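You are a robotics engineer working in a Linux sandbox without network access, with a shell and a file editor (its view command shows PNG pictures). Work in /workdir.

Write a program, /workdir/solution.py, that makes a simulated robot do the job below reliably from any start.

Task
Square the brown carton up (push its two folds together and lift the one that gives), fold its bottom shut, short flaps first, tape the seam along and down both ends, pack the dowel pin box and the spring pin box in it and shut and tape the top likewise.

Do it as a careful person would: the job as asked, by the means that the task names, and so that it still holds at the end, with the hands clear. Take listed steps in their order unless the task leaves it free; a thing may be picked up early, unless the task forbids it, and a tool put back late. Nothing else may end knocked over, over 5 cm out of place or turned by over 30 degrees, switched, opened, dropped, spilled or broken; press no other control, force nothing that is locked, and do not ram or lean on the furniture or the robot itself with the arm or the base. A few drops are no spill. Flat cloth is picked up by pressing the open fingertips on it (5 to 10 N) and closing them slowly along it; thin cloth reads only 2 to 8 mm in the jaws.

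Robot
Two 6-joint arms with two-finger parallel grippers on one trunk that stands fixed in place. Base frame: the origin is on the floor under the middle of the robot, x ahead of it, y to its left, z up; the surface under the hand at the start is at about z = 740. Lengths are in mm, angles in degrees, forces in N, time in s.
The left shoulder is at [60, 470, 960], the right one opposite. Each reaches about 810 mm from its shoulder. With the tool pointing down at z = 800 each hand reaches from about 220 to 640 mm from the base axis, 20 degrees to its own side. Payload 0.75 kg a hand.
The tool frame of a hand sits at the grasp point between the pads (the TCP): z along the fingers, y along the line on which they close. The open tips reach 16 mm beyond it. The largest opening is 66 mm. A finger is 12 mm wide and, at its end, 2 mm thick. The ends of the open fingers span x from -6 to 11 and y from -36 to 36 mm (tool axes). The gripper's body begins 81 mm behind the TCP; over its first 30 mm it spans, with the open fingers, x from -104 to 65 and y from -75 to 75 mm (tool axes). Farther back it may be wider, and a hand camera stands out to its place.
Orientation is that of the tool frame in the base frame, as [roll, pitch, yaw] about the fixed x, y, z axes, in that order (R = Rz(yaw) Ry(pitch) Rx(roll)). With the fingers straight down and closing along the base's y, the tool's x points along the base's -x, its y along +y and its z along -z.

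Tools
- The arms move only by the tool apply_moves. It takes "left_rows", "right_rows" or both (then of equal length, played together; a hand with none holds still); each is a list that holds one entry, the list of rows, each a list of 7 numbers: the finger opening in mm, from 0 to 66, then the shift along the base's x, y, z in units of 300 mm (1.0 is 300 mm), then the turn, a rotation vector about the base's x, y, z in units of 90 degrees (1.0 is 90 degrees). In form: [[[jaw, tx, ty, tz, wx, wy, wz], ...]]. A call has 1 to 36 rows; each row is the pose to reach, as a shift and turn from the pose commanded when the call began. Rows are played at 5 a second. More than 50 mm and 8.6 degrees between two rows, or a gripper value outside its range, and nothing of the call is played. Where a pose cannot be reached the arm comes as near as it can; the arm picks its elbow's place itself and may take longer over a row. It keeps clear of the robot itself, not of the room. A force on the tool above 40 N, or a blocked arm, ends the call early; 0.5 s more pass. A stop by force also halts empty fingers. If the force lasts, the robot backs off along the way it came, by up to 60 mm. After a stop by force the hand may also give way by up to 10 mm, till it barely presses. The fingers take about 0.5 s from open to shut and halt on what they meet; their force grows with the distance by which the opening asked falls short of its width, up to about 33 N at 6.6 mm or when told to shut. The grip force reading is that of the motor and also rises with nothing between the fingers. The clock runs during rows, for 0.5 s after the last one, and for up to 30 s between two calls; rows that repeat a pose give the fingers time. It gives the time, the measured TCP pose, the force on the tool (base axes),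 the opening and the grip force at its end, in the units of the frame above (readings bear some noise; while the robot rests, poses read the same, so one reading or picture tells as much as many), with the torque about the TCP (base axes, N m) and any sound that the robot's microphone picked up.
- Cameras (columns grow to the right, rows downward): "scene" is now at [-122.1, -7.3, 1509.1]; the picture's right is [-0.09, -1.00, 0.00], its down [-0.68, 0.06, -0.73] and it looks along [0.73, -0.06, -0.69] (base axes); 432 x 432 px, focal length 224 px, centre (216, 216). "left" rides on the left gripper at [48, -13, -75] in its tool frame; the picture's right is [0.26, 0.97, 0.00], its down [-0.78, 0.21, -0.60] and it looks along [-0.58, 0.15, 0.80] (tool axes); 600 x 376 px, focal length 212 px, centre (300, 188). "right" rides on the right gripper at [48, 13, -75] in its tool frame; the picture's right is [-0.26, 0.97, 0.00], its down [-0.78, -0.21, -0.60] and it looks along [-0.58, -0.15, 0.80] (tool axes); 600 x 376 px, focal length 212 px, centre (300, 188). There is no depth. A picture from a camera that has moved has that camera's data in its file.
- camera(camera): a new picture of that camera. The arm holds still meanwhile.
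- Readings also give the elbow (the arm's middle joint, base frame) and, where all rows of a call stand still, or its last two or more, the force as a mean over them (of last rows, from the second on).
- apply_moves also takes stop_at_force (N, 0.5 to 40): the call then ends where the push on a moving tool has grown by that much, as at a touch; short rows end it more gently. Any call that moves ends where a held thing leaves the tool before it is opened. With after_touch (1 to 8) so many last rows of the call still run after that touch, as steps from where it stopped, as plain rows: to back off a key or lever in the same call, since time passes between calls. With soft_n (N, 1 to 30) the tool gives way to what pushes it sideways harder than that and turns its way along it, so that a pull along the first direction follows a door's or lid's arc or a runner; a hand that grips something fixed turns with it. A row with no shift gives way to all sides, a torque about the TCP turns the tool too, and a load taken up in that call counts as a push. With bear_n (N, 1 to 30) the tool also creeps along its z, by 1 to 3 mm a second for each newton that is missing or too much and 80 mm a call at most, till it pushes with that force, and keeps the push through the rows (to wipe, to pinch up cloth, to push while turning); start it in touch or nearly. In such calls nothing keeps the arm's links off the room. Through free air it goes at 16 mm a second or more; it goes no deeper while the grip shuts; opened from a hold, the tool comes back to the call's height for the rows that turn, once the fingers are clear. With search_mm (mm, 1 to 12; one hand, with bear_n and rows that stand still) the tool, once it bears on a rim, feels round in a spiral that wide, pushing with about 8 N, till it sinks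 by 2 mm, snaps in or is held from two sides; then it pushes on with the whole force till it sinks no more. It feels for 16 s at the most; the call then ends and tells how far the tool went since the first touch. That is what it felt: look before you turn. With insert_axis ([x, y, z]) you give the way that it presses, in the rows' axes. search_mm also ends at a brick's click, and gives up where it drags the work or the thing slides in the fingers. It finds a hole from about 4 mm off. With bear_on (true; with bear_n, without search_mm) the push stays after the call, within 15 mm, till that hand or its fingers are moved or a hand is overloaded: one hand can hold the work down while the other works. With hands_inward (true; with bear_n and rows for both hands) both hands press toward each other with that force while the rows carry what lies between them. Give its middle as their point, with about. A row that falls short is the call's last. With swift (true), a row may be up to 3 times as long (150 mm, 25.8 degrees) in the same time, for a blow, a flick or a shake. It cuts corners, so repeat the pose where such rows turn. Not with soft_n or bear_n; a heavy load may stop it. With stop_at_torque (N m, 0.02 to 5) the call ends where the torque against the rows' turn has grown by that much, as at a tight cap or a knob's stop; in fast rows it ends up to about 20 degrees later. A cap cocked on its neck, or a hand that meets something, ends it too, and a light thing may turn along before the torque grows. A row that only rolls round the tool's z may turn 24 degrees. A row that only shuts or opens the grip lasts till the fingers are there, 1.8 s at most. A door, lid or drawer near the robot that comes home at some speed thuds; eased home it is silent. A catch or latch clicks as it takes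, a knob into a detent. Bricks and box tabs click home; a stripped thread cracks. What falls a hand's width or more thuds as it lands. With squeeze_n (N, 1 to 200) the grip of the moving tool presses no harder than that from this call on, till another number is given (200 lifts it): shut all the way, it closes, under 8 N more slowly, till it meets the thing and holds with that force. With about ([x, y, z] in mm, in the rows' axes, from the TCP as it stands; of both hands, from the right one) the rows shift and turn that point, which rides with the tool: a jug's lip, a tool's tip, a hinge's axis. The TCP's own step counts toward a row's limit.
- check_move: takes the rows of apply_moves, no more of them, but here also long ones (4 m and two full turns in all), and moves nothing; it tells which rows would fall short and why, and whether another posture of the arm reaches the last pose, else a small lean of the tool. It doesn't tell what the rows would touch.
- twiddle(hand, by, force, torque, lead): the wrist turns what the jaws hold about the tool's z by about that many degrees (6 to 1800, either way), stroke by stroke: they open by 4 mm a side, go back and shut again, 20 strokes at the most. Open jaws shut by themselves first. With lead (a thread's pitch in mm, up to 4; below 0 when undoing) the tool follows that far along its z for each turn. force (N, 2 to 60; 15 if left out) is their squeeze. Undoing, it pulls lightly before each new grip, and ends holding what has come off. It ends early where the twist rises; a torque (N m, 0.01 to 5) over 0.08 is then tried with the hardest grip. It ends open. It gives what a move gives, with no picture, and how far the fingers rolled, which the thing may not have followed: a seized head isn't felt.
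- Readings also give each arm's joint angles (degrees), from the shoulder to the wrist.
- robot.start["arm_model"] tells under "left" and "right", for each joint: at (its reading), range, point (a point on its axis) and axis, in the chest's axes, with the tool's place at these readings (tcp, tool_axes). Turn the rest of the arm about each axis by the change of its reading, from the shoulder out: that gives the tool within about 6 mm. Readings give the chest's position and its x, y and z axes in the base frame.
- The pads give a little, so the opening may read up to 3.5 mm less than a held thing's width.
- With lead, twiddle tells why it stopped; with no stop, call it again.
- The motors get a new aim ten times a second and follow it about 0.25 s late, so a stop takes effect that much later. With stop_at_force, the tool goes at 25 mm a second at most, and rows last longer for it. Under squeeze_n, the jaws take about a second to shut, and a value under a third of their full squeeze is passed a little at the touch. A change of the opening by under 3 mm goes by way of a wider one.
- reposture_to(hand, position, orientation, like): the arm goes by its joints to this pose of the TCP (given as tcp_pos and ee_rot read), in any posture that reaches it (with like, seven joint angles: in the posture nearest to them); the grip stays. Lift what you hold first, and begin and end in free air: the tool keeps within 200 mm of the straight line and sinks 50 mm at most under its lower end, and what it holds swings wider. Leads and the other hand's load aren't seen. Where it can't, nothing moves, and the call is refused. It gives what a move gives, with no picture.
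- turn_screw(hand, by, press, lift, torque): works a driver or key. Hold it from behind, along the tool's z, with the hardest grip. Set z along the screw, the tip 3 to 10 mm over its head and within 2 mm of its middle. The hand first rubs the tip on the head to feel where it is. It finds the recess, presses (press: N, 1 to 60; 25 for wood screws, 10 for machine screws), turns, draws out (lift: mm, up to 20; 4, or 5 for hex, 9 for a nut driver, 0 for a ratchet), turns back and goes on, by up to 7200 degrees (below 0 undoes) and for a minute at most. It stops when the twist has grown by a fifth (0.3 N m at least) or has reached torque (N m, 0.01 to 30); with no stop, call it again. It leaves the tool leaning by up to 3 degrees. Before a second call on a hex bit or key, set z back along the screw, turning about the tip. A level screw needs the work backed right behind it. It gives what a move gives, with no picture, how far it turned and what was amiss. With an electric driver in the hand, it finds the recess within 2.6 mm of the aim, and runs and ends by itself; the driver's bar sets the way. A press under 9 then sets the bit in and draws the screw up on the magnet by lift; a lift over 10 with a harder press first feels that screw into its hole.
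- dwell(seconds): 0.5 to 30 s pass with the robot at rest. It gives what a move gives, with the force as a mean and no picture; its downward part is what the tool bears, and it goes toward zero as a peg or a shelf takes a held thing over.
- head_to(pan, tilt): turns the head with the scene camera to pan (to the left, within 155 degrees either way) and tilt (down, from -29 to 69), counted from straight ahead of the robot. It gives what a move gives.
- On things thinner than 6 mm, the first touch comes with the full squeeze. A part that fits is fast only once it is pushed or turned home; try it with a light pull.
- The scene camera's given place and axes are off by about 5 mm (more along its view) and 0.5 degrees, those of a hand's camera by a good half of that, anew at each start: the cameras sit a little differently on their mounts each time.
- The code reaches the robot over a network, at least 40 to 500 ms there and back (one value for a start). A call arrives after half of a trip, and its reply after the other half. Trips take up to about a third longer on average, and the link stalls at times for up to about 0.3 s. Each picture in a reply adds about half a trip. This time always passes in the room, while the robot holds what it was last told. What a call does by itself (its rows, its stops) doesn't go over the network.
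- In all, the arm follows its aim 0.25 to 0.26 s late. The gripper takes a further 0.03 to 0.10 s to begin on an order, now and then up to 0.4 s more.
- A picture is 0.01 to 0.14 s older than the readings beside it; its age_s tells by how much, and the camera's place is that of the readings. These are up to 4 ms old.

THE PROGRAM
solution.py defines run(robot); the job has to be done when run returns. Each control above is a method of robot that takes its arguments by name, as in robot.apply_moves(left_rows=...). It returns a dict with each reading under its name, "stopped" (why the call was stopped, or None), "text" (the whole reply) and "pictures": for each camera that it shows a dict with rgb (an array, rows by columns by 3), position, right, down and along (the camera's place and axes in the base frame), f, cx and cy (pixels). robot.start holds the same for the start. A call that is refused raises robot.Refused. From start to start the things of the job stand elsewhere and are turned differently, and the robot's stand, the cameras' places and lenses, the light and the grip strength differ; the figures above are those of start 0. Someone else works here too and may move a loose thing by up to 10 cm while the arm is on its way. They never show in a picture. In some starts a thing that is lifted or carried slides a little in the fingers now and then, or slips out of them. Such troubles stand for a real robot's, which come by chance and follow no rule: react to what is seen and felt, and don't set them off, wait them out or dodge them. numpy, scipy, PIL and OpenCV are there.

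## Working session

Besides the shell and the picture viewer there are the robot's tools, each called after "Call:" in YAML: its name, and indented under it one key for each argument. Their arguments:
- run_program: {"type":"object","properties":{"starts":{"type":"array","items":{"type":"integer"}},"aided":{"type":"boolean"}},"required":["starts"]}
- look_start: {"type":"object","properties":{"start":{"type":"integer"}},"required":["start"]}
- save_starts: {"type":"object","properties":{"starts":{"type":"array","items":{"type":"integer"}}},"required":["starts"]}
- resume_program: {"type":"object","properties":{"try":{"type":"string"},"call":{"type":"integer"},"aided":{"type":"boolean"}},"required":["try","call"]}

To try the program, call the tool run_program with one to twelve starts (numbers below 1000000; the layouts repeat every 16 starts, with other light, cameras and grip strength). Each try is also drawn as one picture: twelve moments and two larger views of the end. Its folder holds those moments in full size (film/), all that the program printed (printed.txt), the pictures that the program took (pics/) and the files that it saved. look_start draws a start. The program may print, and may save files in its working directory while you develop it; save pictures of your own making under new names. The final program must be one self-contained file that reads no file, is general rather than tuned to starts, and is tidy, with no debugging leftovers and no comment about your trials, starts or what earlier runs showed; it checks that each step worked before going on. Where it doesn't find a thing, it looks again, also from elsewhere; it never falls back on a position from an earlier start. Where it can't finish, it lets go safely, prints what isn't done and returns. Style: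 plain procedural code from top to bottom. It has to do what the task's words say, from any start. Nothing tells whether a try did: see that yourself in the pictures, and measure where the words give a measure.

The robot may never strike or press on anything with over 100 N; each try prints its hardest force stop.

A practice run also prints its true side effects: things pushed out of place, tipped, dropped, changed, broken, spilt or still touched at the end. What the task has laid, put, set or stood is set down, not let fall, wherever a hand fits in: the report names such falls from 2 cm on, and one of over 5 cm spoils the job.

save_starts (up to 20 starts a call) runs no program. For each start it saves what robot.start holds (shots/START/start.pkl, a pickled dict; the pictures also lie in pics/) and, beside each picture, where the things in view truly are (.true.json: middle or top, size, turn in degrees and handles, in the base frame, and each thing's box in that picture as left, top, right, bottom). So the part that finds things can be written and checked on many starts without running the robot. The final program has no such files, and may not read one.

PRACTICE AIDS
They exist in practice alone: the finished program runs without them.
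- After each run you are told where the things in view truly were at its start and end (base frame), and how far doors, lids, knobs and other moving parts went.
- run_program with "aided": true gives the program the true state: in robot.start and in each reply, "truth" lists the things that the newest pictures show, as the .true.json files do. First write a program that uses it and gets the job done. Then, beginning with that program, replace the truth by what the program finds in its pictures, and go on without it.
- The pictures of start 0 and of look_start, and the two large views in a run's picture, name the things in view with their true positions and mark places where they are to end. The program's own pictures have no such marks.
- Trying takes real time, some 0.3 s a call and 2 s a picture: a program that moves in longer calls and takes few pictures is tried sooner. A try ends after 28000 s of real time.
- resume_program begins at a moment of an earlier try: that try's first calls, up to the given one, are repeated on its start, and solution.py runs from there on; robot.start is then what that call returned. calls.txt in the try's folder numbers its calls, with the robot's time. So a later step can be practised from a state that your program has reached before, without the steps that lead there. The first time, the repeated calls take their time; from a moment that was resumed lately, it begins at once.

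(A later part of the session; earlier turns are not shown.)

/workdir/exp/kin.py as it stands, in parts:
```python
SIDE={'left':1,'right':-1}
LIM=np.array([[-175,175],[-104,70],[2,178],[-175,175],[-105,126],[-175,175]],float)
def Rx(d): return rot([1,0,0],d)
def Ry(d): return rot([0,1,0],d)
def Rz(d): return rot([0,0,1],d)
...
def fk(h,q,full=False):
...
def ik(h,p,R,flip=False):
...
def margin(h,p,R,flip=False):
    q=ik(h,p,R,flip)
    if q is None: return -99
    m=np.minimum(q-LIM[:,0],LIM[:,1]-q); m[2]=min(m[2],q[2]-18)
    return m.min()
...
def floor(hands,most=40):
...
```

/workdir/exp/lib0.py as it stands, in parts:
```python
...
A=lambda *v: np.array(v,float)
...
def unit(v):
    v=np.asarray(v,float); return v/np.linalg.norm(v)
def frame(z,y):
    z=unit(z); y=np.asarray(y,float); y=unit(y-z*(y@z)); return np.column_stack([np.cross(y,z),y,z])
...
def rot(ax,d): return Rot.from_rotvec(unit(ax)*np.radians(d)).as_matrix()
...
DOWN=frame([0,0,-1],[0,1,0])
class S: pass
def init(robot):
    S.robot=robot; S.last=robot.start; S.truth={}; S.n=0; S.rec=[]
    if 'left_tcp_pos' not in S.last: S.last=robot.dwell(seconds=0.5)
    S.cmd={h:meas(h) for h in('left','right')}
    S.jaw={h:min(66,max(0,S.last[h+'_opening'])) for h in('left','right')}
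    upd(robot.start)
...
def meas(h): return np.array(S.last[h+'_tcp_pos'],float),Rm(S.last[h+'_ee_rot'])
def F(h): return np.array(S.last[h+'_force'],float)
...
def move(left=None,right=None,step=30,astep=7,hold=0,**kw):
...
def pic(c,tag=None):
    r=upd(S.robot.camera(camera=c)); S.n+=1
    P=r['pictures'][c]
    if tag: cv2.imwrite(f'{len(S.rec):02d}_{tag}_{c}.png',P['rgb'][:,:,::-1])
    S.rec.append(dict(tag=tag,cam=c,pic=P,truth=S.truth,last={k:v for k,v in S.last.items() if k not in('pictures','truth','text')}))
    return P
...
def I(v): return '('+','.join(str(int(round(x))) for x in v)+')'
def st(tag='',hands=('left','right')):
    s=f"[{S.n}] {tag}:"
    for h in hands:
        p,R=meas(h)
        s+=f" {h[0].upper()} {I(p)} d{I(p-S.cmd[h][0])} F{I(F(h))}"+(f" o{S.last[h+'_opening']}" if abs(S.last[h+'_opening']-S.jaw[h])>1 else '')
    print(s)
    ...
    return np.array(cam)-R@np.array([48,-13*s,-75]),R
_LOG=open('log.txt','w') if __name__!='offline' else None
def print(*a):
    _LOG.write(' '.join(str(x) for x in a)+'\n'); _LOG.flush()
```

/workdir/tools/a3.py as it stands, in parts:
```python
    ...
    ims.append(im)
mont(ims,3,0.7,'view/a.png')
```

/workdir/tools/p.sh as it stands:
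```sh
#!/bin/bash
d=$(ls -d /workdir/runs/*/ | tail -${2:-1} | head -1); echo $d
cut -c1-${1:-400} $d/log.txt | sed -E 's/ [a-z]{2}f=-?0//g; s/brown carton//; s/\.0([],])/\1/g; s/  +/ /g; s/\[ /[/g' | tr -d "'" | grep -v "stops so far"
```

```bash
cd /workdir && cat > exp/lib1.py <<'EOF'
import os
class Wrap:
    def __init__(s,r): s.r=r; s.start=r.start; s.Refused=r.Refused
    def __getattr__(s,k):
        f=getattr(s.r,k)
        def g(**kw):
            S.hist[S.call]=(dict(S.cmd_prev),dict(S.jaw_prev),dict(S.V))
            out=f(**kw); S.call+=1; S.n=S.call-(k in('apply_moves','camera')); S.cmd_prev=S.cmd; S.jaw_prev=S.jaw
            return out
        return g
def begin(robot):
    S.hist={}; S.call=0; S.V={}
    init(robot)
    if RESUME:
        S.call=S.n=RESUME[1]
        f=f'/workdir/{RESUME[0]}/state.pkl'
        if os.path.exists(f):
            S.hist=pickle.load(open(f,'rb')); c,j,V=S.hist[S.call]; S.cmd=dict(c); S.jaw=dict(j); S.V=dict(V)
    S.snap=None; S.robot=Rob(robot)
    return S.robot
class Rob:
    def __init__(s,r): s.r=r; s.start=r.start; s.Refused=r.Refused
    def __getattr__(s,k):
        f=getattr(s.r,k)
        def g(**kw):
            out=f(**kw); S.call+=1; mark()
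            return out
        return g
def mark(): S.hist[S.call]=(dict(S.cmd),dict(S.jaw),dict(S.V))
_play=play
def play(paths,**kw):
    ok=_play(paths,**kw); mark(); S.n=S.call; return ok
def dump():
    mark(); pickle.dump(S.rec,open('rec.pkl','wb')); pickle.dump(S.hist,open('state.pkl','wb'))
def run(robot):
    r=begin(robot)
    try: main(r)
    except Exception:
        import traceback; print(traceback.format_exc()[-900:])
    finally: dump()
def joints(h): return np.array(S.last[h+'_joint angles'],float)[[0,1,3,4,5,6]] if len(S.last[h+'_joint angles'])==7 else np.array(S.last[h+'_joint angles'])
def qmargin(q):
    m=np.minimum(q-LIM[:,0],LIM[:,1]-q); m[2]=min(m[2],q[2]-18); return m.min()
def track(h,poses,q0=None,flip=False):
    Q=[]; q=q0
    for p,R in poses:
        c=[x for x in (ik(h,p,R,False),ik(h,p,R,True)) if x is not None]
        if not c: return -99,Q
        if q is None: q=c[int(flip)]
        else:
            c=[np.r_[x[:3],q[3]+(x[3]-q[3]+180)%360-180,x[4],q[5]+(x[5]-q[5]+180)%360-180] for x in c]
            q=min(c,key=lambda x:np.abs(x-q).sum())
        Q.append(q)
    return min(qmargin(q) for q in Q),Q
def jpath(h,p,R,flip=False,jaw=None,straight=True):
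    p0,R0=S.cmd[h]; q0=track(h,[(p0,R0)],joints(h))[1]; q0=q0[0] if q0 else joints(h); q1=ik(h,p,R,flip)
    if q1 is None: raise RuntimeError(f'unreachable {h} {p}')
    n=int(max(np.abs(q1-q0).max()/10,np.linalg.norm(p-p0)/40,1))+1
    out=[]
    for t in np.arange(1,n+1)/n:
        pj,Rj=fk(h,q0+(q1-q0)*t); ps=p0+(p-p0)*t
        out.append((ps if straight and margin(h,ps,Rj)>0 else pj,Rj,jaw))
    return out
def goto(left=None,right=None,**kw):
    g={h:jpath(h,np.array(w[0],float),w[1],jaw=w[2] if len(w)>2 else None) for h,w in (('left',left),('right',right)) if w is not None}
    return move(**g,step=45,astep=8,**kw)
def cart():
    T=S.truth; th=[T[n]['now'] if n!='back wall' else 180-T[n]['now'] for n in('left wall','right wall','back wall') if n in T]
    th=np.mean(th); a=np.radians(th); d=A(-np.cos(a),np.sin(a),0); n=A(np.sin(a),np.cos(a),0)
    L0,R0=A(100,0,0),A(-100,0,0)
    W={'front':A(0,-1.75,0),'right':R0+70*d-1.75*n,'left':L0+70*d+1.75*n,'back':140*d+A(0,1.75,0)}
    P={'right':R0,'back':R0+140*d,'left':L0+140*d}; M=[];O=[]
    for w,c in W.items():
        k='brown carton' if w=='front' else w+' wall'
        if k in T:
            M.append(c);O.append(T[k]['centre'])
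            if w in P: M.append(P[w]);O.append(T[k]['pivot'])
        for e,s in(('top',1),('bottom',-1)):
            k=f'{w} {e} flap'
            if k in T: M.append(c+Z*s*(50.5 if w in('front','back') else 46.5));O.append(T[k]['pivot'])
    M=np.array(M);O=np.array(O,float)
    R=Rot.align_vectors(O-O.mean(0),M-M.mean(0))[0].as_matrix()
    return O.mean(0)+R@(70*d-M.mean(0)),R,th
def cs(tag=''):
    p,R,th=cart()
    fl=' '.join(''.join(w[0] for w in n.split()[:2])+f"={t['now']:.0f}" for n,t in sorted(S.truth.items()) if 'flap' in n and abs(t['now'])>1.5)
    print(f'     {tag} C{I(p)} a{I(100*R[:,0])} c{I(100*R[:,2])} th{th:.0f} {fl}')
EOF
python - <<'EOF'
import re
s=open('/workdir/exp/lib1.py').read()
a=s.index('class Wrap'); b=s.index('def begin')
open('/workdir/exp/lib1.py','w').write(s[:a]+s[b:])
EOF
cat > tools/b.sh <<'EOF'
#!/bin/bash
# build: b.sh eN [try call]
cd /workdir
if [ -n "$2" ]; then R="('$2',$3)"; else R=None; fi
(echo "RESUME=$R"; cat exp/lib0.py exp/kin.py exp/lib1.py exp/steps.py exp/$1.py) > solution.py
python -m py_compile solution.py
EOF
chmod +x tools/b.sh
cat > exp/steps.py <<'EOF'
HANDS=('left','right')
def clamp_pose(h,p,R,dc,sq,sgn,off=(0,0,0),tilt=30):
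    a=R[:,0]*np.sign(R[1,0]); out=SIDE[h]*a; d=R@dc; n=np.cross(a,d); lam=np.radians(tilt*n[2])
    z=-out*np.cos(lam)-n*np.sin(lam)
    return p+R@A(*off)+out*(103.5-sq)-16*z,frame(z,sgn*d)
def clamp_plan(path,dc,sq,off=(0,0,0)):
    out={}
    for h in HANDS:
        opts=[]
        for sgn in(1,-1):
            P=[clamp_pose(h,p,R,dc,sq,sgn,off) for p,R in path]; m,Q=track(h,P); opts.append((m,sgn,P,Q))
        m,sgn,P,Q=max(opts,key=lambda o:o[0]); print(h,'margin',[round(o[0]) for o in opts],I(Q[0]),I(Q[-1])); out[h]=(sgn,P)
    return out
EOF
cat > exp/e6.py <<'EOF'
def main(robot):
    S.cmd['left']=(S.cmd['left'][0]-A(3,1,-17),S.cmd['left'][1]); S.cmd['right']=(S.cmd['right'][0]-A(-6,8,1),S.cmd['right'][1]); S.jaw={'left':0,'right':0}
    R2=S.cmd['right'][1]
    p,R,th=cart(); cs(); v=R[:,0]; a=np.radians(th); cr=p-70*(-np.cos(a)*v+np.sin(a)*Z)-100*v
    def arc(th,r):
        a=np.radians(th); return cr-r*np.cos(a)*v+r*np.sin(a)*Z
    print(arc(th,140), meas('right')[0]+16*R2[:,2])
    for th in (135,145,150):
        move(None,(arc(th,136)-16*R2[:,2],),step=6); st(f'arc{th}',['right']); cs()
    move(None,[(arc(th,r)-16*R2[:,2],) for th,r in((135,150),(110,160),(90,180),(80,220))],step=12); cs()
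    pic('scene','sq')
    p,R,th=cart()
    p1=A(340,-60,861.5); R1=np.column_stack([Y,X,-Z])
    rv=Rot.from_matrix(R1@R.T).as_rotvec()
    path=[(p,R),(p+30*Z,R)]+[(p+(p1-p)*t+Z*(30+50*np.sin(np.pi*t)),Rot.from_rotvec(rv*t).as_matrix()@R) for t in np.linspace(0.1,1,10)]+[(p1,R1)]
    dc=unit([0,1,1])
    P=clamp_plan(path,dc,10)
    o={h:clamp_pose(h,p,R,dc,-25,P[h][0]) for h in HANDS}
    goto(*[(o[h][0]+100*Z,o[h][1],66) for h in HANDS]); move(*[o[h] for h in HANDS]); st('beside'); cs()
    move(*[P[h][1][0] for h in HANDS],step=6); st('squeeze'); cs()
    for k in (slice(1,2),slice(2,7),slice(7,12),slice(12,13)):
        move(*[P[h][1][k] for h in HANDS],step=12,astep=4); st('turn'); cs()
    pic('scene','turned')
    move(*[clamp_pose(h,p1,R1,dc,-30,P[h][0]) for h in HANDS],step=8); st('free'); cs()
    pic('scene','free')
EOF
cat runs/014_start0/calls.txt | tail -13 | tr '\n' ';'; tools/b.sh e6 runs/014_start0 43
```

```text
37 47.1 s apply_moves;38 49.2 s apply_moves;39 50.8 s apply_moves;40 52.7 s apply_moves;41 54.1 s apply_moves;42 55.6 s apply_moves;43 57.0 s apply_moves;44 57.2 s camera;45 59.2 s apply_moves;46 61.2 s apply_moves;47 63.3 s apply_moves;48 73.9 s dwell;49 74.0 s camera;
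```

Call:
resume_program:
  try: "runs/014_start0"
  call: 43
  aided: true

```text
start 0: the program ran to its end; ended at 85 s after 15 calls; force stops 1, the hardest at 40 N; side effects: pin carton right top is still touched; pin carton front bottom is still touched; picture: runs/015_start0/film.png
truly, at the start (base frame, mm): dowel pin box middle [597.0, 88.0, 757.0], turned 96.0 degrees; brown carton inside top [357.0, -32.0, 813.0], turned -101.0 degrees; spring pin box middle [580.0, -133.0, 757.0], turned 153.0 degrees; brown carton back wall middle [374.0, -177.0, 751.0], turned to 178.0 degrees (shut 90.0, open 0.0); brown carton back top flap middle [459.0, -194.0, 751.0], turned to 0.0 degrees (shut 90.0, open 0.0); brown carton back bottom flap middle [289.0, -161.0, 751.0], turned to 0.0 degrees (shut 90.0, open 0.0); red tape gun middle [415.0, 239.0, 769.0], turned 2.0 degrees; brown carton left bottom flap middle [326.0, 5.0, 748.0], turned to 0.0 degrees (shut 90.0, open 0.0); brown carton left wall middle [407.0, -10.0, 748.0], turned to 2.0 degrees (shut 90.0, open 0.0); brown carton front bottom flap middle [316.0, -24.0, 742.0], turned to 0.0 degrees (shut 90.0, open 0.0); brown carton front top flap middle [486.0, -56.0, 742.0], turned to 0.0 degrees (shut 90.0, open 0.0); brown carton left top flap middle [487.0, -26.0, 748.0], turned to 0.0 degrees (shut 90.0, open 0.0)
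truly, at the end (base frame, mm): brown carton middle [292.0, -62.0, 791.0], turned -111.0 degrees; dowel pin box middle [597.0, 88.0, 757.0], turned 96.0 degrees; brown carton inside top [284.0, -58.0, 875.0], turned -111.0 degrees; spring pin box middle [581.0, -133.0, 757.0], turned 153.0 degrees; brown carton right top flap middle [358.0, -183.0, 819.0], turned to 0.3 degrees (shut 90.0, open 0.0); brown carton left wall middle [362.0, 33.0, 855.0], turned to 99.8 degrees (shut 90.0, open 0.0); brown carton right wall middle [288.0, -157.0, 856.0], turned to 99.8 degrees (shut 90.0, open 0.0); brown carton left bottom flap middle [293.0, 60.0, 891.0], turned to 0.4 degrees (shut 90.0, open 0.0); brown carton left top flap middle [431.0, 6.0, 819.0], turned to 1.3 degrees (shut 90.0, open 0.0); brown carton right bottom flap middle [219.0, -130.0, 891.0], turned to 0.1 degrees (shut 90.0, open 0.0); brown carton back top flap middle [431.0, -90.0, 881.0], turned to 0.0 degrees (shut 90.0, open 0.0); brown carton back wall middle [358.0, -62.0, 919.0], turned to 80.2 degrees (shut 90.0, open 0.0); brown carton front top flap middle [365.0, -90.0, 755.0], turned to 2.8 degrees (shut 90.0, open 0.0); brown carton front bottom flap middle [220.0, -34.0, 829.0], turned to 0.2 degrees (shut 90.0, open 0.0); brown carton back bottom flap middle [286.0, -33.0, 957.0], turned to 0.0 degrees (shut 90.0, open 0.0); red tape gun middle [415.0, 239.0, 769.0], turned 2.0 degrees
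truly, parts that move: brown carton back wall turns from 90 (shut) to 0 (open) degrees: 178 at the start, 45 to 178 on the way, 80.2 at the end; brown carton back top flap turns from 90 (shut) to 0 (open) degrees: 0 at the start, 0 to 0 on the way, 0 at the end; brown carton back bottom flap turns from 90 (shut) to 0 (open) degrees: 0 at the start, 0 to 0 on the way, 0 at the end; brown carton left bottom flap turns from 90 (shut) to 0 (open) degrees: 0 at the start, 0 to 0.4 on the way, 0.4 at the end; brown carton left wall turns from 90 (shut) to 0 (open) degrees: 2 at the start, 2 to 135.1 on the way, 99.8 at the end; brown carton front bottom flap turns from 90 (shut) to 0 (open) degrees: 0 at the start, 0 to 0.2 on the way, 0.2 at the end; brown carton front top flap turns from 90 (shut) to 0 (open) degrees: 0 at the start, 0 to 6.8 on the way, 2.8 at the end; brown carton left top flap turns from 90 (shut) to 0 (open) degrees: 0 at the start, 0 to 1.4 on the way, 1.3 at the end
```

```bash
cd /workdir && tools/p.sh
```

```text
/workdir/runs/015_start0/
 C(378,-104,796) a(3,100,0) c(100,-3,0) th131 
[376.8 -158.2 848.4] [365.1 -160. 854.9]
[44] arc135: R (373,-152,863) d(-3,9,9) F(-9,-11,16)
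 C(386,-92,793) a(2,100,0) c(100,-2,0) th135 
[45] arc145: R (382,-135,863) d(5,11,27) F(-12,-17,29)
 C(394,-75,793) a(2,100,0) c(100,-2,0) th135 
 STOP stopped in row 2 (right hand): the force on the tool passed its limit at 40 N (the readings are from after the stop); the commanded pose is now the measured one
[46] arc150: R (386,-126,864) d(0,0,0) F(4,3,3)
 C(399,-65,793) a(2,100,0) c(100,-2,0) th135 
 C(389,-140,814) a(2,100,0) c(100,-2,0) th90 
left margin [-94, 23] (48,47,101,143,47,-27) (35,38,106,97,66,84)
right margin [33, -86] (8,37,135,112,72,-39) (19,33,119,86,75,76)
[50] beside: L (390,5,806) d(3,2,-12) F(-6,6,6) R (380,-283,824) d(-2,1,6) F(-6,1,5)
 C(389,-140,814) a(2,100,0) c(100,-2,0) th90 
[51] squeeze: L (406,-16,806) d(19,15,-12) F(-7,25,10) R (384,-256,823) d(1,-8,6) F(-12,-19,10)
 C(399,-129,813) a(8,100,0) c(100,-8,0) th97 
[52] turn: L (404,-14,810) d(17,18,-37) F(9,2,-13) R (385,-254,842) d(3,-5,-6) F(4,-10,-10)
 C(398,-127,824) a(8,99,-7) c(100,-8,-1) th92 
[53] turn: L (367,11,890) d(2,4,-35) F(0,1,-8) R (365,-211,922) d(1,-3,-4) F(-4,-4,-4)
 C(383,-98,898) a(12,98,13) c(95,-8,-30) th120 
[54] turn: L (349,48,887) d(5,0,-9) F(2,-2,4) R (345,-171,902) d(1,-2,6) F(-6,-4,6)
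 C(349,-73,865) a(36,93,0) c(56,-21,-80) th135 rt=-2
[55] turn: L (347,50,856) d(3,2,-10) F(-4,3,4) R (345,-169,873) d(1,-1,8) F(-7,-5,8)
 C(345,-59,862) a(39,92,0) c(57,-24,-78) th135 rt=-3
[57] free: L (346,88,843) d(2,0,-23) F(8,-6,-8) R (346,-207,866) d(1,2,0) F(6,2,-4)
 C(325,-61,855) a(36,93,0) c(84,-33,-44) th100 ft=3
```

```bash
cd /workdir
cat > exp/e7.py <<'EOF'
def main(robot):
    rng=np.random.default_rng(int(S.last['left_tcp_pos'][0]*10)); D=[]
    for h in HANDS:
        p=A(350,SIDE[h]*250,1050); S.last=robot.reposture_to(hand=h,position=p.tolist(),orientation=[180,0,180]); S.cmd[h]=(p,DOWN)
    st('home')
    def log(): D.append({h:(S.cmd[h],joints(h),meas(h),F(h),np.array(S.last[h+'_wrist_torque'])) for h in HANDS})
    log()
    for k in range(26):
        g={}
        lead=HANDS[k%2]
        for h in HANDS:
            s=SIDE[h]
            while True:
                p=A(rng.uniform(260,560),s*(rng.uniform(-20,200) if h==lead else rng.uniform(260,400)),rng.uniform(900,1100))
                lam=np.radians(rng.uniform(0,90)); az=np.radians(rng.uniform(-30,110))
                z=A(np.sin(lam)*np.cos(az),-s*np.sin(lam)*np.sin(az),-np.cos(lam)); R=frame(z,rng.normal(size=3))
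                q=ik(h,p,R)
                if q is not None and qmargin(q)>12 and q[4]>20: break
            g[h]=(p,R)
        if not goto(g['left'],g['right']):
            for h in HANDS:
                p=A(350,SIDE[h]*250,1050); S.last=robot.reposture_to(hand=h,position=p.tolist(),orientation=[180,0,180]); S.cmd[h]=(p,DOWN)
            log(); continue
        log()
        for j in range(4):
            sc=[40,15,25,6][j]
            if not move(*[(S.cmd[h][0]+rng.uniform(-1,1,3)*sc,rot(rng.normal(size=3),sc/6)@S.cmd[h][1]) for h in HANDS],step=15): break
            log()
    pickle.dump(D,open('lag.pkl','wb'))
EOF
tools/b.sh e7
```

```text
(no output)
```

Call:
run_program:
  starts: [0,5]

```text
start 0: the program ran to its end; ended at 353 s after 142 calls; force stops 0; side effects: none; picture: runs/016_start0/film.png
truly, at the start (base frame, mm): dowel pin box middle [597.0, 88.0, 757.0], turned 96.0 degrees; brown carton inside top [357.0, -32.0, 813.0], turned -101.0 degrees; spring pin box middle [580.0, -133.0, 757.0], turned 153.0 degrees; brown carton back wall middle [374.0, -177.0, 751.0], turned to 178.0 degrees (shut 90.0, open 0.0); brown carton back top flap middle [459.0, -194.0, 751.0], turned to 0.0 degrees (shut 90.0, open 0.0); brown carton back bottom flap middle [289.0, -161.0, 751.0], turned to 0.0 degrees (shut 90.0, open 0.0); red tape gun middle [415.0, 239.0, 769.0], turned 2.0 degrees; brown carton left bottom flap middle [326.0, 5.0, 748.0], turned to 0.0 degrees (shut 90.0, open 0.0); brown carton left wall middle [407.0, -10.0, 748.0], turned to 2.0 degrees (shut 90.0, open 0.0); brown carton front bottom flap middle [316.0, -24.0, 742.0], turned to 0.0 degrees (shut 90.0, open 0.0); brown carton front top flap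 middle [486.0, -56.0, 742.0], turned to 0.0 degrees (shut 90.0, open 0.0); brown carton left top flap middle [487.0, -26.0, 748.0], turned to 0.0 degrees (shut 90.0, open 0.0)
truly, at the end (base frame, mm): dowel pin box middle [597.0, 88.0, 757.0], turned 96.0 degrees; brown carton inside top [357.0, -32.0, 813.0], turned -101.0 degrees; spring pin box middle [580.0, -133.0, 757.0], turned 153.0 degrees; brown carton back top flap middle [459.0, -194.0, 751.0], turned to 0.0 degrees (shut 90.0, open 0.0); brown carton back wall middle [374.0, -177.0, 751.0], turned to 178.0 degrees (shut 90.0, open 0.0); brown carton front top flap middle [486.0, -56.0, 742.0], turned to 0.0 degrees (shut 90.0, open 0.0); red tape gun middle [415.0, 239.0, 769.0], turned 2.0 degrees; brown carton left top flap middle [487.0, -26.0, 748.0], turned to 0.0 degrees (shut 90.0, open 0.0); brown carton back bottom flap middle [289.0, -161.0, 751.0], turned to 0.0 degrees (shut 90.0, open 0.0); brown carton left wall middle [407.0, -10.0, 748.0], turned to 2.0 degrees (shut 90.0, open 0.0); brown carton front bottom flap middle [316.0, -24.0, 742.0], turned to 0.0 degrees (shut 90.0, open 0.0); brown carton left bottom flap middle [326.0, 5.0, 748.0], turned to 0.0 degrees (shut 90.0, open 0.0); bronze bush middle [502.0, -536.0, 757.0], turned 90.0 degrees
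truly, parts that move: brown carton back wall turns from 90 (shut) to 0 (open) degrees: 178 at the start, 178 to 178 on the way, 178 at the end; brown carton back top flap turns from 90 (shut) to 0 (open) degrees: 0 at the start, 0 to 0 on the way, 0 at the end; brown carton back bottom flap turns from 90 (shut) to 0 (open) degrees: 0 at the start, 0 to 0 on the way, 0 at the end; brown carton left bottom flap turns from 90 (shut) to 0 (open) degrees: 0 at the start, 0 to 0 on the way, 0 at the end; brown carton left wall turns from 90 (shut) to 0 (open) degrees: 2 at the start, 2 to 2 on the way, 2 at the end; brown carton front bottom flap turns from 90 (shut) to 0 (open) degrees: 0 at the start, 0 to 0 on the way, 0 at the end; brown carton front top flap turns from 90 (shut) to 0 (open) degrees: 0 at the start, 0 to 0 on the way, 0 at the end; brown carton left top flap turns from 90 (shut) to 0 (open) degrees: 0 at the start, 0 to 0 on the way, 0 at the end

start 5: the program ran to its end; ended at 329 s after 142 calls; force stops 0; side effects: none; picture: runs/016_start5/film.png
truly, at the start (base frame, mm): dowel pin box middle [586.0, 10.0, 757.0], turned -95.0 degrees; brown carton inside top [332.0, 60.0, 813.0], turned -90.0 degrees; spring pin box middle [627.0, -136.0, 757.0], turned 40.0 degrees; bronze bush middle [502.0, -648.0, 757.0], turned 90.0 degrees; feed roller middle [502.0, -592.0, 759.0], turned 90.0 degrees; short sleeve middle [562.0, -648.0, 763.0], turned 90.0 degrees; feed unit base middle [562.0, -790.0, 803.0], turned -90.0 degrees; brown carton left bottom flap middle [294.0, 90.0, 748.0], turned to 0.0 degrees (shut 90.0, open 0.0); red tape gun middle [415.0, 239.0, 769.0], turned 2.0 degrees; feed roller middle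 [562.0, -592.0, 759.0], turned 90.0 degrees; brown carton left wall middle [376.0, 90.0, 748.0], turned to 2.0 degrees (shut 90.0, open 0.0); brown carton front bottom flap middle [290.0, 60.0, 742.0], turned to 0.0 degrees (shut 90.0, open 0.0); brown carton left top flap middle [459.0, 90.0, 748.0], turned to 0.0 degrees (shut 90.0, open 0.0); kitting board middle [592.0, -592.0, 756.0], turned -90.0 degrees; toothed pulley middle [622.0, -648.0, 755.0], turned 90.0 degrees; brown carton front top flap middle [463.0, 60.0, 742.0], turned to 0.0 degrees (shut 90.0, open 0.0)
truly, at the end (base frame, mm): dowel pin box middle [586.0, 10.0, 757.0], turned -95.0 degrees; brown carton inside top [332.0, 60.0, 813.0], turned -90.0 degrees; spring pin box middle [627.0, -136.0, 757.0], turned 40.0 degrees; brown carton back wall middle [377.0, -80.0, 751.0], turned to 178.0 degrees (shut 90.0, open 0.0); brown carton left wall middle [376.0, 90.0, 748.0], turned to 2.0 degrees (shut 90.0, open 0.0); brown carton front bottom flap middle [290.0, 60.0, 742.0], turned to 0.0 degrees (shut 90.0, open 0.0); brown carton left bottom flap middle [294.0, 90.0, 748.0], turned to 0.0 degrees (shut 90.0, open 0.0); brown carton back bottom flap middle [290.0, -80.0, 751.0], turned to 0.0 degrees (shut 90.0, open 0.0); brown carton front top flap middle [463.0, 60.0, 742.0], turned to 0.0 degrees (shut 90.0, open 0.0); brown carton left top flap middle [459.0, 90.0, 748.0], turned to 0.0 degrees (shut 90.0, open 0.0); brown carton back top flap middle [463.0, -80.0, 751.0], turned to 0.0 degrees (shut 90.0, open 0.0); red tape gun middle [415.0, 239.0, 769.0], turned 2.0 degrees
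truly, parts that move: brown carton left bottom flap turns from 90 (shut) to 0 (open) degrees: 0 at the start, 0 to 0 on the way, 0 at the end; brown carton left wall turns from 90 (shut) to 0 (open) degrees: 2 at the start, 2 to 2 on the way, 2 at the end; brown carton front bottom flap turns from 90 (shut) to 0 (open) degrees: 0 at the start, 0 to 0 on the way, 0 at the end; brown carton left top flap turns from 90 (shut) to 0 (open) degrees: 0 at the start, 0 to 0 on the way, 0 at the end; brown carton front top flap turns from 90 (shut) to 0 (open) degrees: 0 at the start, 0 to 0 on the way, 0 at the end; brown carton back wall turns from 90 (shut) to 0 (open) degrees: 178 at the start, 178 to 178 on the way, 178 at the end; brown carton back bottom flap turns from 90 (shut) to 0 (open) degrees: 0 at the start, 0 to 0 on the way, 0 at the end; brown carton back top flap turns from 90 (shut) to 0 (open) degrees: 0 at the start, 0 to 0 on the way, 0 at the end
```

```bash
cd /workdir && tools/p.sh 200 2; tools/p.sh 200
```

```text
/workdir/runs/016_start0/
[0] home: L (351,248,1039) d(1,-2,-11) F(10,-7,4) R (352,-247,1039) d(2,3,-11) F(10,8,4)
 note [left hand out of reach, approached as far as the arm can: row 2 (row 2: joint 4 at its end (1 is at the shoulder); short by 8.0 mm and 2.0 degrees)]
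 STOP None
 note [left hand out of reach, approached as far as the arm can: row 2 (row 2: the arm is stretched; short by 6.0 mm and 1.0 degrees)]
 STOP None
/workdir/runs/016_start5/
[0] home: L (352,248,1037) d(2,-2,-13) F(9,-8,2) R (350,-250,1034) d(0,0,-16) F(0,0,-8)
 note [left hand out of reach, approached as far as the arm can: row 1 (row 1: joint 2 at its end (1 is at the shoulder); short by 4.0 mm and 1.0 degrees)]
 STOP None
 note [left hand out of reach, approached as far as the arm can: row 1 (row 1: the arm is stretched; short by 7.0 mm and 2.0 degrees)]
 STOP None
```

```bash
cd /workdir && cat > tools/lag.py <<'EOF'
import pickle,sys,numpy as np
ns={'__name__':'offline'}
exec(open('exp/lib0.py').read().split('_LOG=open')[0]+open('exp/kin.py').read(),ns); globals().update({k:v for k,v in ns.items() if not k.startswith('__')})
import matplotlib; matplotlib.use('Agg'); import matplotlib.pyplot as plt
fig,ax=plt.subplots(4,6,figsize=(16,9))
r=0
for run in('016_start0','016_start5'):
    D=pickle.load(open(f'runs/{run}/lag.pkl','rb'))
    for h in('left','right'):
        QC=[];QM=[];G=[]
        for d in D:
            (p,R),q,m,f,t=d[h]
            c=[x for x in (ik(h,p,R),ik(h,p,R,True)) if x is not None]
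            qc=min(c,key=lambda x:np.abs(x-q).sum()) if c else q
            QC.append(qc);QM.append(q)
            P,Rr,el,wr=fk(h,q,True); sh=np.array([60,470*SIDE[h],960.]); e=Rz(-SIDE[h]*q[0])@X
            G.append([(wr-sh)@e,(P-sh)@e,(P-el)@e,(P-wr)@e])
        QC=np.array(QC);QM=np.array(QM);G=np.array(G);E=QM-QC; dq=np.r_[np.zeros((1,6)),np.diff(QC,axis=0)]
        for j in range(6):
            x=[QC[:,0],G[:,1],G[:,2],QC[:,3],G[:,3],QC[:,5]][j]
            ax[r,j].scatter(x,E[:,j],c=np.clip(dq[:,j],-3,3),cmap='coolwarm',s=10); ax[r,j].set_ylim(-3,3.5); ax[r,j].grid()
        r+=1
plt.tight_layout(); plt.savefig('view/a.png',dpi=70)
EOF
python tools/lag.py
```

```text
Traceback (most recent call last):
  File "/workdir/tools/lag.py", line 4, in <module>
    import matplotlib; matplotlib.use('Agg'); import matplotlib.pyplot as plt
    ^^^^^^^^^^^^^^^^^
ModuleNotFoundError: No module named 'matplotlib'
```

View /workdir/view/a.png

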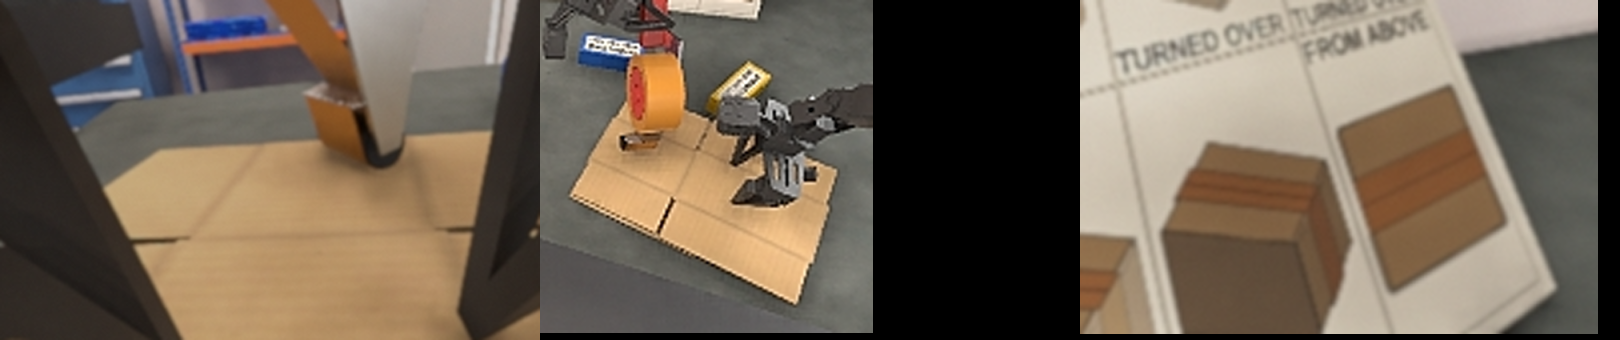

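```bash
cd /workdir && cat > tools/plot.py <<'EOF'
import numpy as np, cv2
def panel(x,y,c=None,ylim=None,w=230,h=170,title=''):
    im=np.full((h,w,3),255,np.uint8); x=np.asarray(x,float); y=np.asarray(y,float)
    x0,x1=x.min(),x.max()+1e-9; y0,y1=ylim or (y.min(),y.max()+1e-9)
    fy=lambda v:int(h-12-(v-y0)/(y1-y0)*(h-16))
    st=10**np.floor(np.log10((y1-y0)/2.5))
    for g in np.arange(np.ceil(y0/st)*st,y1,st):
        cv2.line(im,(0,fy(g)),(w,fy(g)),(120,120,120) if abs(g)<1e-9 else (225,225,225),1); cv2.putText(im,f'{g:g}',(0,fy(g)),0,0.3,(0,0,0))
    for i in range(len(x)):
        t=0 if c is None else float(np.clip(c[i],-1,1)); col=(int(127-127*t),int(160*(1-abs(t))),int(127+127*t))
        cv2.circle(im,(int(14+(x[i]-x0)/(x1-x0)*(w-20)),fy(y[i])),2,col,-1)
    cv2.putText(im,f'{title} {x0:.0f}..{x1:.0f}',(20,h-2),0,0.35,(0,0,0)); cv2.rectangle(im,(0,0),(w-1,h-1),(0,0,0)); return im
def grid(P,cols,out='view/a.png'):
    P=P+[P[0]*0]*(-len(P)%cols); cv2.imwrite(out,np.vstack([np.hstack(P[i:i+cols]) for i in range(0,len(P),cols)]))
EOF
sed -i 's/^import matplotlib.*/sys.path.insert(0,"tools"); from plot import */; s/^fig,ax=.*/PP=[]/; s/ax\[r,j\].scatter.*/PP.append(panel(x,E[:,j],dq[:,j]\/3,(-3,3.5),title=f"j{j}"))/; s/^plt.tight.*/grid(PP,6)/' tools/lag.py && python tools/lag.py
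```

```text
(no output)
```

View /workdir/view/a.png

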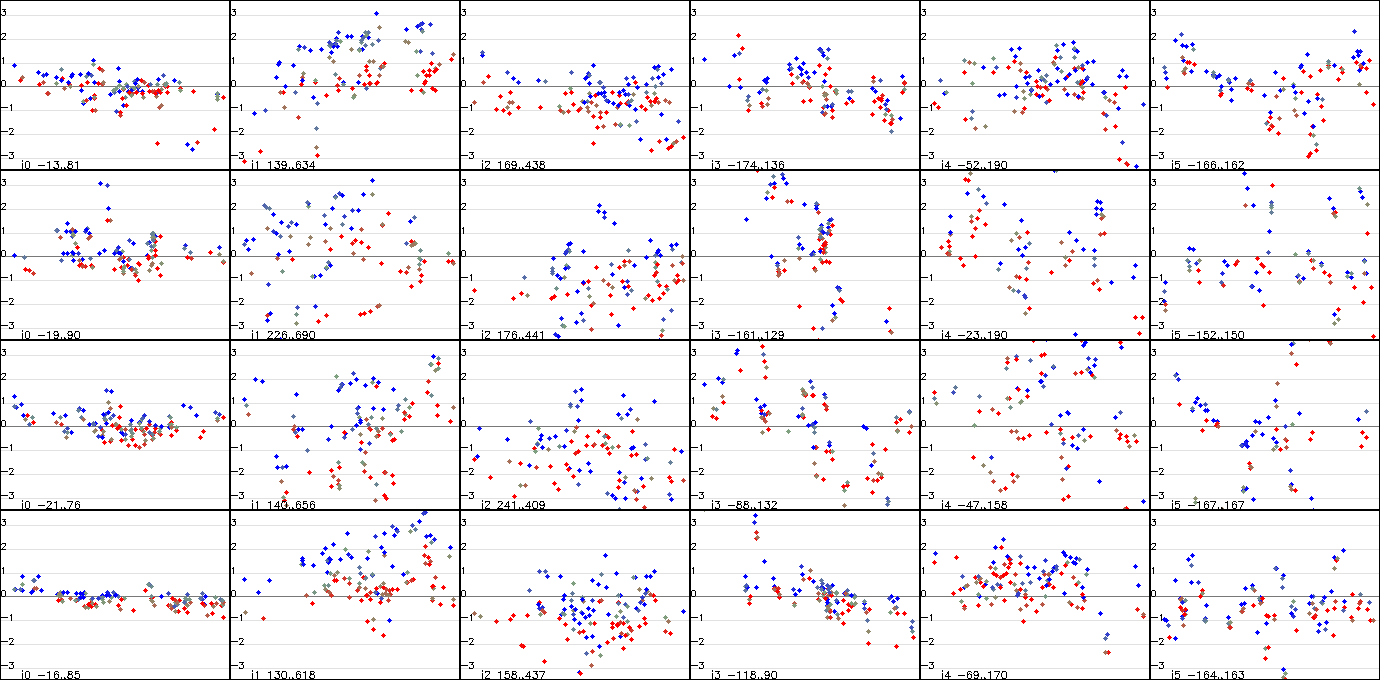

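```bash
cd /workdir && cat > tools/lag2.py <<'EOF'
import pickle,sys,numpy as np
ns={'__name__':'offline'}
exec(open('exp/lib0.py').read().split('_LOG=open')[0]+open('exp/kin.py').read(),ns); globals().update({k:v for k,v in ns.items() if not k.startswith('__')})
sys.path.insert(0,"tools"); from plot import *
from scipy.optimize import least_squares
np.set_printoptions(precision=2)
def axes(h,q):
    s=SIDE[h]; P,R,el,wr=fk(h,q,True); sh=A(60,470*s,960)
    y=Rz(-s*q[0])@Y; f=unit(wr-el); y4=Rz(-s*q[0])@Ry(q[1]+q[2]-90)@Rx(-s*q[3])@Y
    return [(-s*Z,sh),(y,sh),(y,el),(-s*f,wr),(y4,wr),(-s*R[:,2],wr)],P,R,el,wr,sh
def grav(h,q):
    ax,P,R,el,wr,sh=axes(h,q)
    pts=[((sh+el)/2,1),((el+wr)/2,2),(wr+100*R[:,2],5)]
    G=np.zeros((6,4))
    for k,(p,upto) in enumerate(pts):
        for j in range(upto+1): G[j,k]=np.cross(p-ax[j][1],-Z)@ax[j][0]/1000
    for j in range(6): G[j,3]=np.cross(-50*R[:,0],-Z)@ax[j][0]/1000
    return G
PP=[]
for run in('016_start0','016_start5'):
    D=pickle.load(open(f'runs/{run}/lag.pkl','rb'))
    for h in('left','right'):
        seg=np.cumsum([np.allclose(d[h][0][0],A(350,SIDE[h]*250,1050)) for d in D])-1; ns_=seg.max()+1
        QM=np.array([d[h][1] for d in D]); G=np.array([grav(h,q) for q in QM]); dq=np.r_[np.zeros((1,6)),np.diff(QM,axis=0)]
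        def err(x):
            E=[]
            for d,s in zip(D,seg):
                (p,R),q=d[h][:2]; o=x[6*s:6*s+6]
                p=p+o[:3]; R=R@Rot.from_rotvec(np.radians(o[3:])).as_matrix()
                c=[y for y in (ik(h,p,R),ik(h,p,R,True)) if y is not None]
                E.append(q-min(c,key=lambda y:np.abs(y-q).sum()) if c else q*0)
            return np.array(E)
        def fit(E):
            out=[];co=[]
            for j in range(6):
                w=np.abs(dq[:,j])>0.4
                M=np.c_[np.sign(dq[:,j]),G[:,j,2],G[:,j,0]*(j==1),G[:,j,3]*(j>=3)]
                c=np.linalg.lstsq(M[w],E[w,j],rcond=None)[0]; out.append((E[:,j]-M@c)*w); co.append(c)
            return np.array(out).T,np.array(co)
        r=least_squares(lambda x:fit(err(x))[0].ravel(),np.zeros(6*ns_),loss='soft_l1',f_scale=0.2,diff_step=1e-3,x_scale=1,max_nfev=15)
        E=err(r.x); res,co=fit(E)
        print(run,h,'off',r.x.reshape(-1,6).round(1).tolist(),'rms',res.std(0)); print(co.T)
        for j in range(6): PP.append(panel(G[:,j,2]*1000 if 0<j<5 else QM[:,j],E[:,j],dq[:,j]/0.5,(-2.5,3.5),title=f'j{j}'))
grid(PP,6)
EOF
python tools/lag2.py
```

```text
016_start0 left off [[1.6, 0.8, 3.0, 0.6, -0.2, -0.2]] rms [0.31 0.64 0.53 1.34 0.53 1.56]
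[[-0.13 -0.86 -0.48 -0.26 -0.26 -0.3 ]
 [ 0.    2.3  -0.27 14.4   2.64  0.  ]
 [ 0.    4.43  0.    0.    0.    0.  ]
 [ 0.    0.    0.    4.98  4.51 -0.22]]
016_start0 right off [[-5.0, 0.7, 19.2, 1.3, -0.7, -0.9]] rms [0.92 0.94 1.02 1.81 1.72 1.51]
[[ -0.26  -0.86  -0.39  -0.21  -0.39  -0.24]
 [  0.     5.72   1.92   0.38 -12.53  -0.  ]
 [  0.   -12.78   0.     0.     0.     0.  ]
 [  0.     0.     0.    13.89 -17.35  -1.79]]
016_start5 left off [[-0.5, -1.9, 16.0, 1.0, -1.3, 1.1]] rms [0.47 0.78 0.94 0.69 1.23 0.61]
[[ -0.22  -0.84  -0.38  -0.38  -0.14  -0.3 ]
 [  0.     3.32   1.52   3.03  -0.52   0.  ]
 [  0.     0.41   0.     0.     0.     0.  ]
 [  0.     0.     0.     8.16  17.54 -14.56]]
016_start5 right off [[2.1, 1.2, 5.2, -0.2, 0.2, -0.5]] rms [0.14 0.49 0.58 0.47 0.51 0.44]
[[-0.16 -0.96 -0.58 -0.21 -0.32 -0.27]
 [ 0.    1.74  2.31  7.57  1.94  0.  ]
 [ 0.    2.05  0.    0.    0.    0.  ]
 [ 0.    0.    0.    0.17  0.88  0.78]]
```

View /workdir/view/a.png

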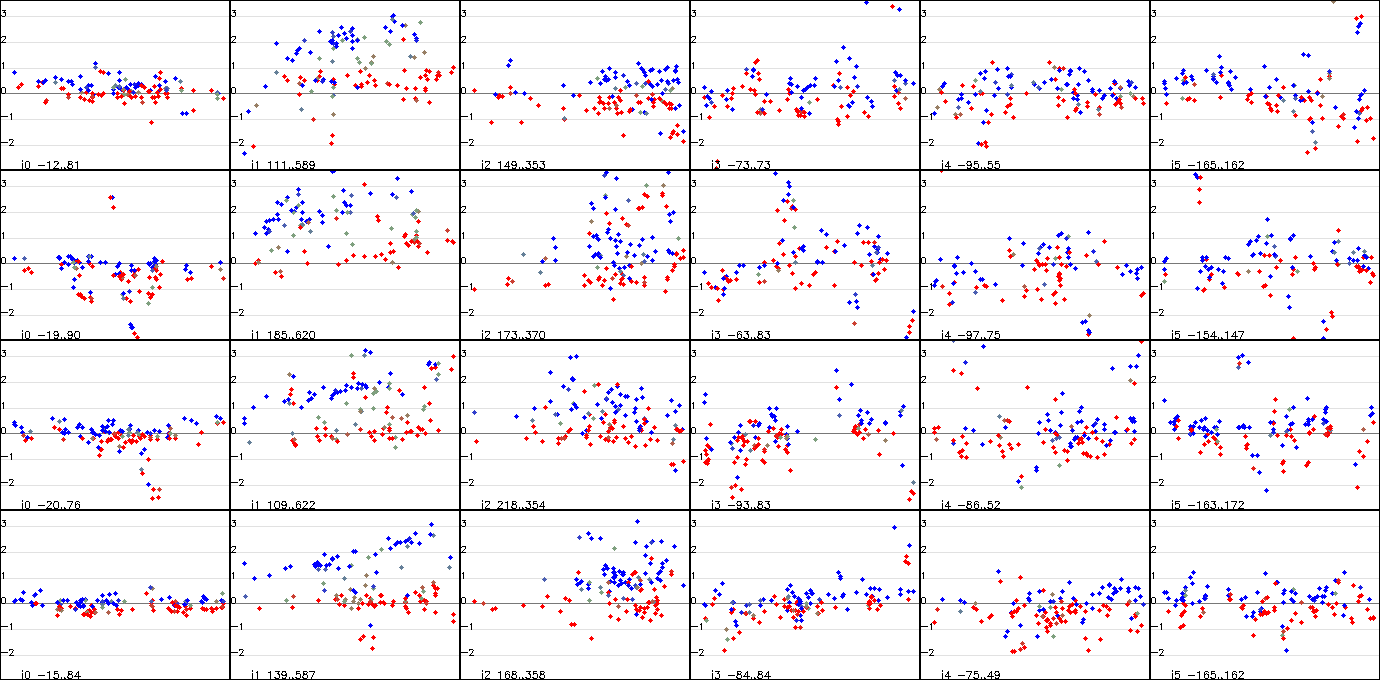

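```bash
cd /workdir && python - <<'EOF'
s=open('exp/e7.py').read()
s=s.replace("for h in HANDS],step=15): break","for h in HANDS],step=15):\n                for h in HANDS:\n                    p=A(350,SIDE[h]*250,1050); S.last=robot.reposture_to(hand=h,position=p.tolist(),orientation=[180,0,180]); S.cmd[h]=(p,DOWN)\n                log(); break").replace("qmargin(q)>12","qmargin(q)>20").replace("range(26)","range(30)")
open('exp/e7.py','w').write(s)
EOF
tools/b.sh e7; sed -i "s/'016_start0','016_start5'/'017_start0','017_start5'/" tools/lag2.py
```

```text
(no output)
```

Call:
run_program:
  starts: [0,5]
  aided: true

```text
start 0: the program ran to its end; ended at 342 s after 160 calls; force stops 0; side effects: none; picture: runs/017_start0/film.png
truly, at the start (base frame, mm): dowel pin box middle [597.0, 88.0, 757.0], turned 96.0 degrees; brown carton inside top [357.0, -32.0, 813.0], turned -101.0 degrees; spring pin box middle [580.0, -133.0, 757.0], turned 153.0 degrees; brown carton back wall middle [374.0, -177.0, 751.0], turned to 178.0 degrees (shut 90.0, open 0.0); brown carton back top flap middle [459.0, -194.0, 751.0], turned to 0.0 degrees (shut 90.0, open 0.0); brown carton back bottom flap middle [289.0, -161.0, 751.0], turned to 0.0 degrees (shut 90.0, open 0.0); red tape gun middle [415.0, 239.0, 769.0], turned 2.0 degrees; brown carton left bottom flap middle [326.0, 5.0, 748.0], turned to 0.0 degrees (shut 90.0, open 0.0); brown carton left wall middle [407.0, -10.0, 748.0], turned to 2.0 degrees (shut 90.0, open 0.0); brown carton front bottom flap middle [316.0, -24.0, 742.0], turned to 0.0 degrees (shut 90.0, open 0.0); brown carton front top flap middle [486.0, -56.0, 742.0], turned to 0.0 degrees (shut 90.0, open 0.0);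 brown carton left top flap middle [487.0, -26.0, 748.0], turned to 0.0 degrees (shut 90.0, open 0.0)
truly, at the end (base frame, mm): dowel pin box middle [597.0, 88.0, 757.0], turned 96.0 degrees; brown carton inside top [357.0, -32.0, 813.0], turned -101.0 degrees; spring pin box middle [580.0, -133.0, 757.0], turned 153.0 degrees; brown carton back top flap middle [459.0, -194.0, 751.0], turned to 0.0 degrees (shut 90.0, open 0.0); brown carton front top flap middle [486.0, -56.0, 742.0], turned to 0.0 degrees (shut 90.0, open 0.0); brown carton back wall middle [374.0, -177.0, 751.0], turned to 178.0 degrees (shut 90.0, open 0.0); brown carton left top flap middle [487.0, -26.0, 748.0], turned to 0.0 degrees (shut 90.0, open 0.0); brown carton left wall middle [407.0, -10.0, 748.0], turned to 2.0 degrees (shut 90.0, open 0.0); brown carton back bottom flap middle [289.0, -161.0, 751.0], turned to 0.0 degrees (shut 90.0, open 0.0); brown carton front bottom flap middle [316.0, -24.0, 742.0], turned to 0.0 degrees (shut 90.0, open 0.0); brown carton left bottom flap middle [326.0, 5.0, 748.0], turned to 0.0 degrees (shut 90.0, open 0.0); red tape gun middle [415.0, 239.0, 769.0], turned 2.0 degrees; carton leaflet middle [843.0, 77.0, 873.0], turned -79.0 degrees
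truly, parts that move: brown carton back wall turns from 90 (shut) to 0 (open) degrees: 178 at the start, 178 to 178 on the way, 178 at the end; brown carton back top flap turns from 90 (shut) to 0 (open) degrees: 0 at the start, 0 to 0 on the way, 0 at the end; brown carton back bottom flap turns from 90 (shut) to 0 (open) degrees: 0 at the start, 0 to 0 on the way, 0 at the end; brown carton left bottom flap turns from 90 (shut) to 0 (open) degrees: 0 at the start, 0 to 0 on the way, 0 at the end; brown carton left wall turns from 90 (shut) to 0 (open) degrees: 2 at the start, 2 to 2 on the way, 2 at the end; brown carton front bottom flap turns from 90 (shut) to 0 (open) degrees: 0 at the start, 0 to 0 on the way, 0 at the end; brown carton front top flap turns from 90 (shut) to 0 (open) degrees: 0 at the start, 0 to 0 on the way, 0 at the end; brown carton left top flap turns from 90 (shut) to 0 (open) degrees: 0 at the start, 0 to 0 on the way, 0 at the end

start 5: the program ran to its end; ended at 367 s after 158 calls; force stops 3, the hardest at 40 N; side effects: none; picture: runs/017_start5/film.png
truly, at the start (base frame, mm): dowel pin box middle [586.0, 10.0, 757.0], turned -95.0 degrees; brown carton inside top [332.0, 60.0, 813.0], turned -90.0 degrees; spring pin box middle [627.0, -136.0, 757.0], turned 40.0 degrees; bronze bush middle [502.0, -648.0, 757.0], turned 90.0 degrees; feed roller middle [502.0, -592.0, 759.0], turned 90.0 degrees; short sleeve middle [562.0, -648.0, 763.0], turned 90.0 degrees; feed unit base middle [562.0, -790.0, 803.0], turned -90.0 degrees; brown carton left bottom flap middle [294.0, 90.0, 748.0], turned to 0.0 degrees (shut 90.0, open 0.0); red tape gun middle [415.0, 239.0, 769.0], turned 2.0 degrees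; feed roller middle [562.0, -592.0, 759.0], turned 90.0 degrees; brown carton left wall middle [376.0, 90.0, 748.0], turned to 2.0 degrees (shut 90.0, open 0.0); brown carton front bottom flap middle [290.0, 60.0, 742.0], turned to 0.0 degrees (shut 90.0, open 0.0); brown carton left top flap middle [459.0, 90.0, 748.0], turned to 0.0 degrees (shut 90.0, open 0.0); kitting board middle [592.0, -592.0, 756.0], turned -90.0 degrees; toothed pulley middle [622.0, -648.0, 755.0], turned 90.0 degrees; brown carton front top flap middle [463.0, 60.0, 742.0], turned to 0.0 degrees (shut 90.0, open 0.0)
truly, at the end (base frame, mm): dowel pin box middle [586.0, 10.0, 757.0], turned -95.0 degrees; brown carton inside top [332.0, 60.0, 813.0], turned -90.0 degrees; spring pin box middle [627.0, -136.0, 757.0], turned 40.0 degrees; brown carton back bottom flap middle [290.0, -80.0, 751.0], turned to 0.0 degrees (shut 90.0, open 0.0); brown carton front bottom flap middle [290.0, 60.0, 742.0], turned to 0.0 degrees (shut 90.0, open 0.0); brown carton left bottom flap middle [294.0, 90.0, 748.0], turned to 0.0 degrees (shut 90.0, open 0.0); brown carton back wall middle [377.0, -80.0, 751.0], turned to 178.0 degrees (shut 90.0, open 0.0); brown carton left wall middle [376.0, 90.0, 748.0], turned to 2.0 degrees (shut 90.0, open 0.0); red tape gun middle [414.0, 245.0, 769.0], turned 5.0 degrees; brown carton back top flap middle [463.0, -80.0, 751.0], turned to 0.0 degrees (shut 90.0, open 0.0); brown carton left top flap middle [459.0, 90.0, 748.0], turned to 0.0 degrees (shut 90.0, open 0.0); brown carton front top flap middle [463.0, 60.0, 742.0], turned to 0.0 degrees (shut 90.0, open 0.0)
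truly, parts that move: brown carton left bottom flap turns from 90 (shut) to 0 (open) degrees: 0 at the start, 0 to 0 on the way, 0 at the end; brown carton left wall turns from 90 (shut) to 0 (open) degrees: 2 at the start, 2 to 2 on the way, 2 at the end; brown carton front bottom flap turns from 90 (shut) to 0 (open) degrees: 0 at the start, 0 to 0 on the way, 0 at the end; brown carton left top flap turns from 90 (shut) to 0 (open) degrees: 0 at the start, 0 to 0 on the way, 0 at the end; brown carton front top flap turns from 90 (shut) to 0 (open) degrees: 0 at the start, 0 to 0 on the way, 0 at the end; brown carton back wall turns from 90 (shut) to 0 (open) degrees: 178 at the start, 178 to 178 on the way, 178 at the end; brown carton back bottom flap turns from 90 (shut) to 0 (open) degrees: 0 at the start, 0 to 0 on the way, 0 at the end; brown carton back top flap turns from 90 (shut) to 0 (open) degrees: 0 at the start, 0 to 0 on the way, 0 at the end
```

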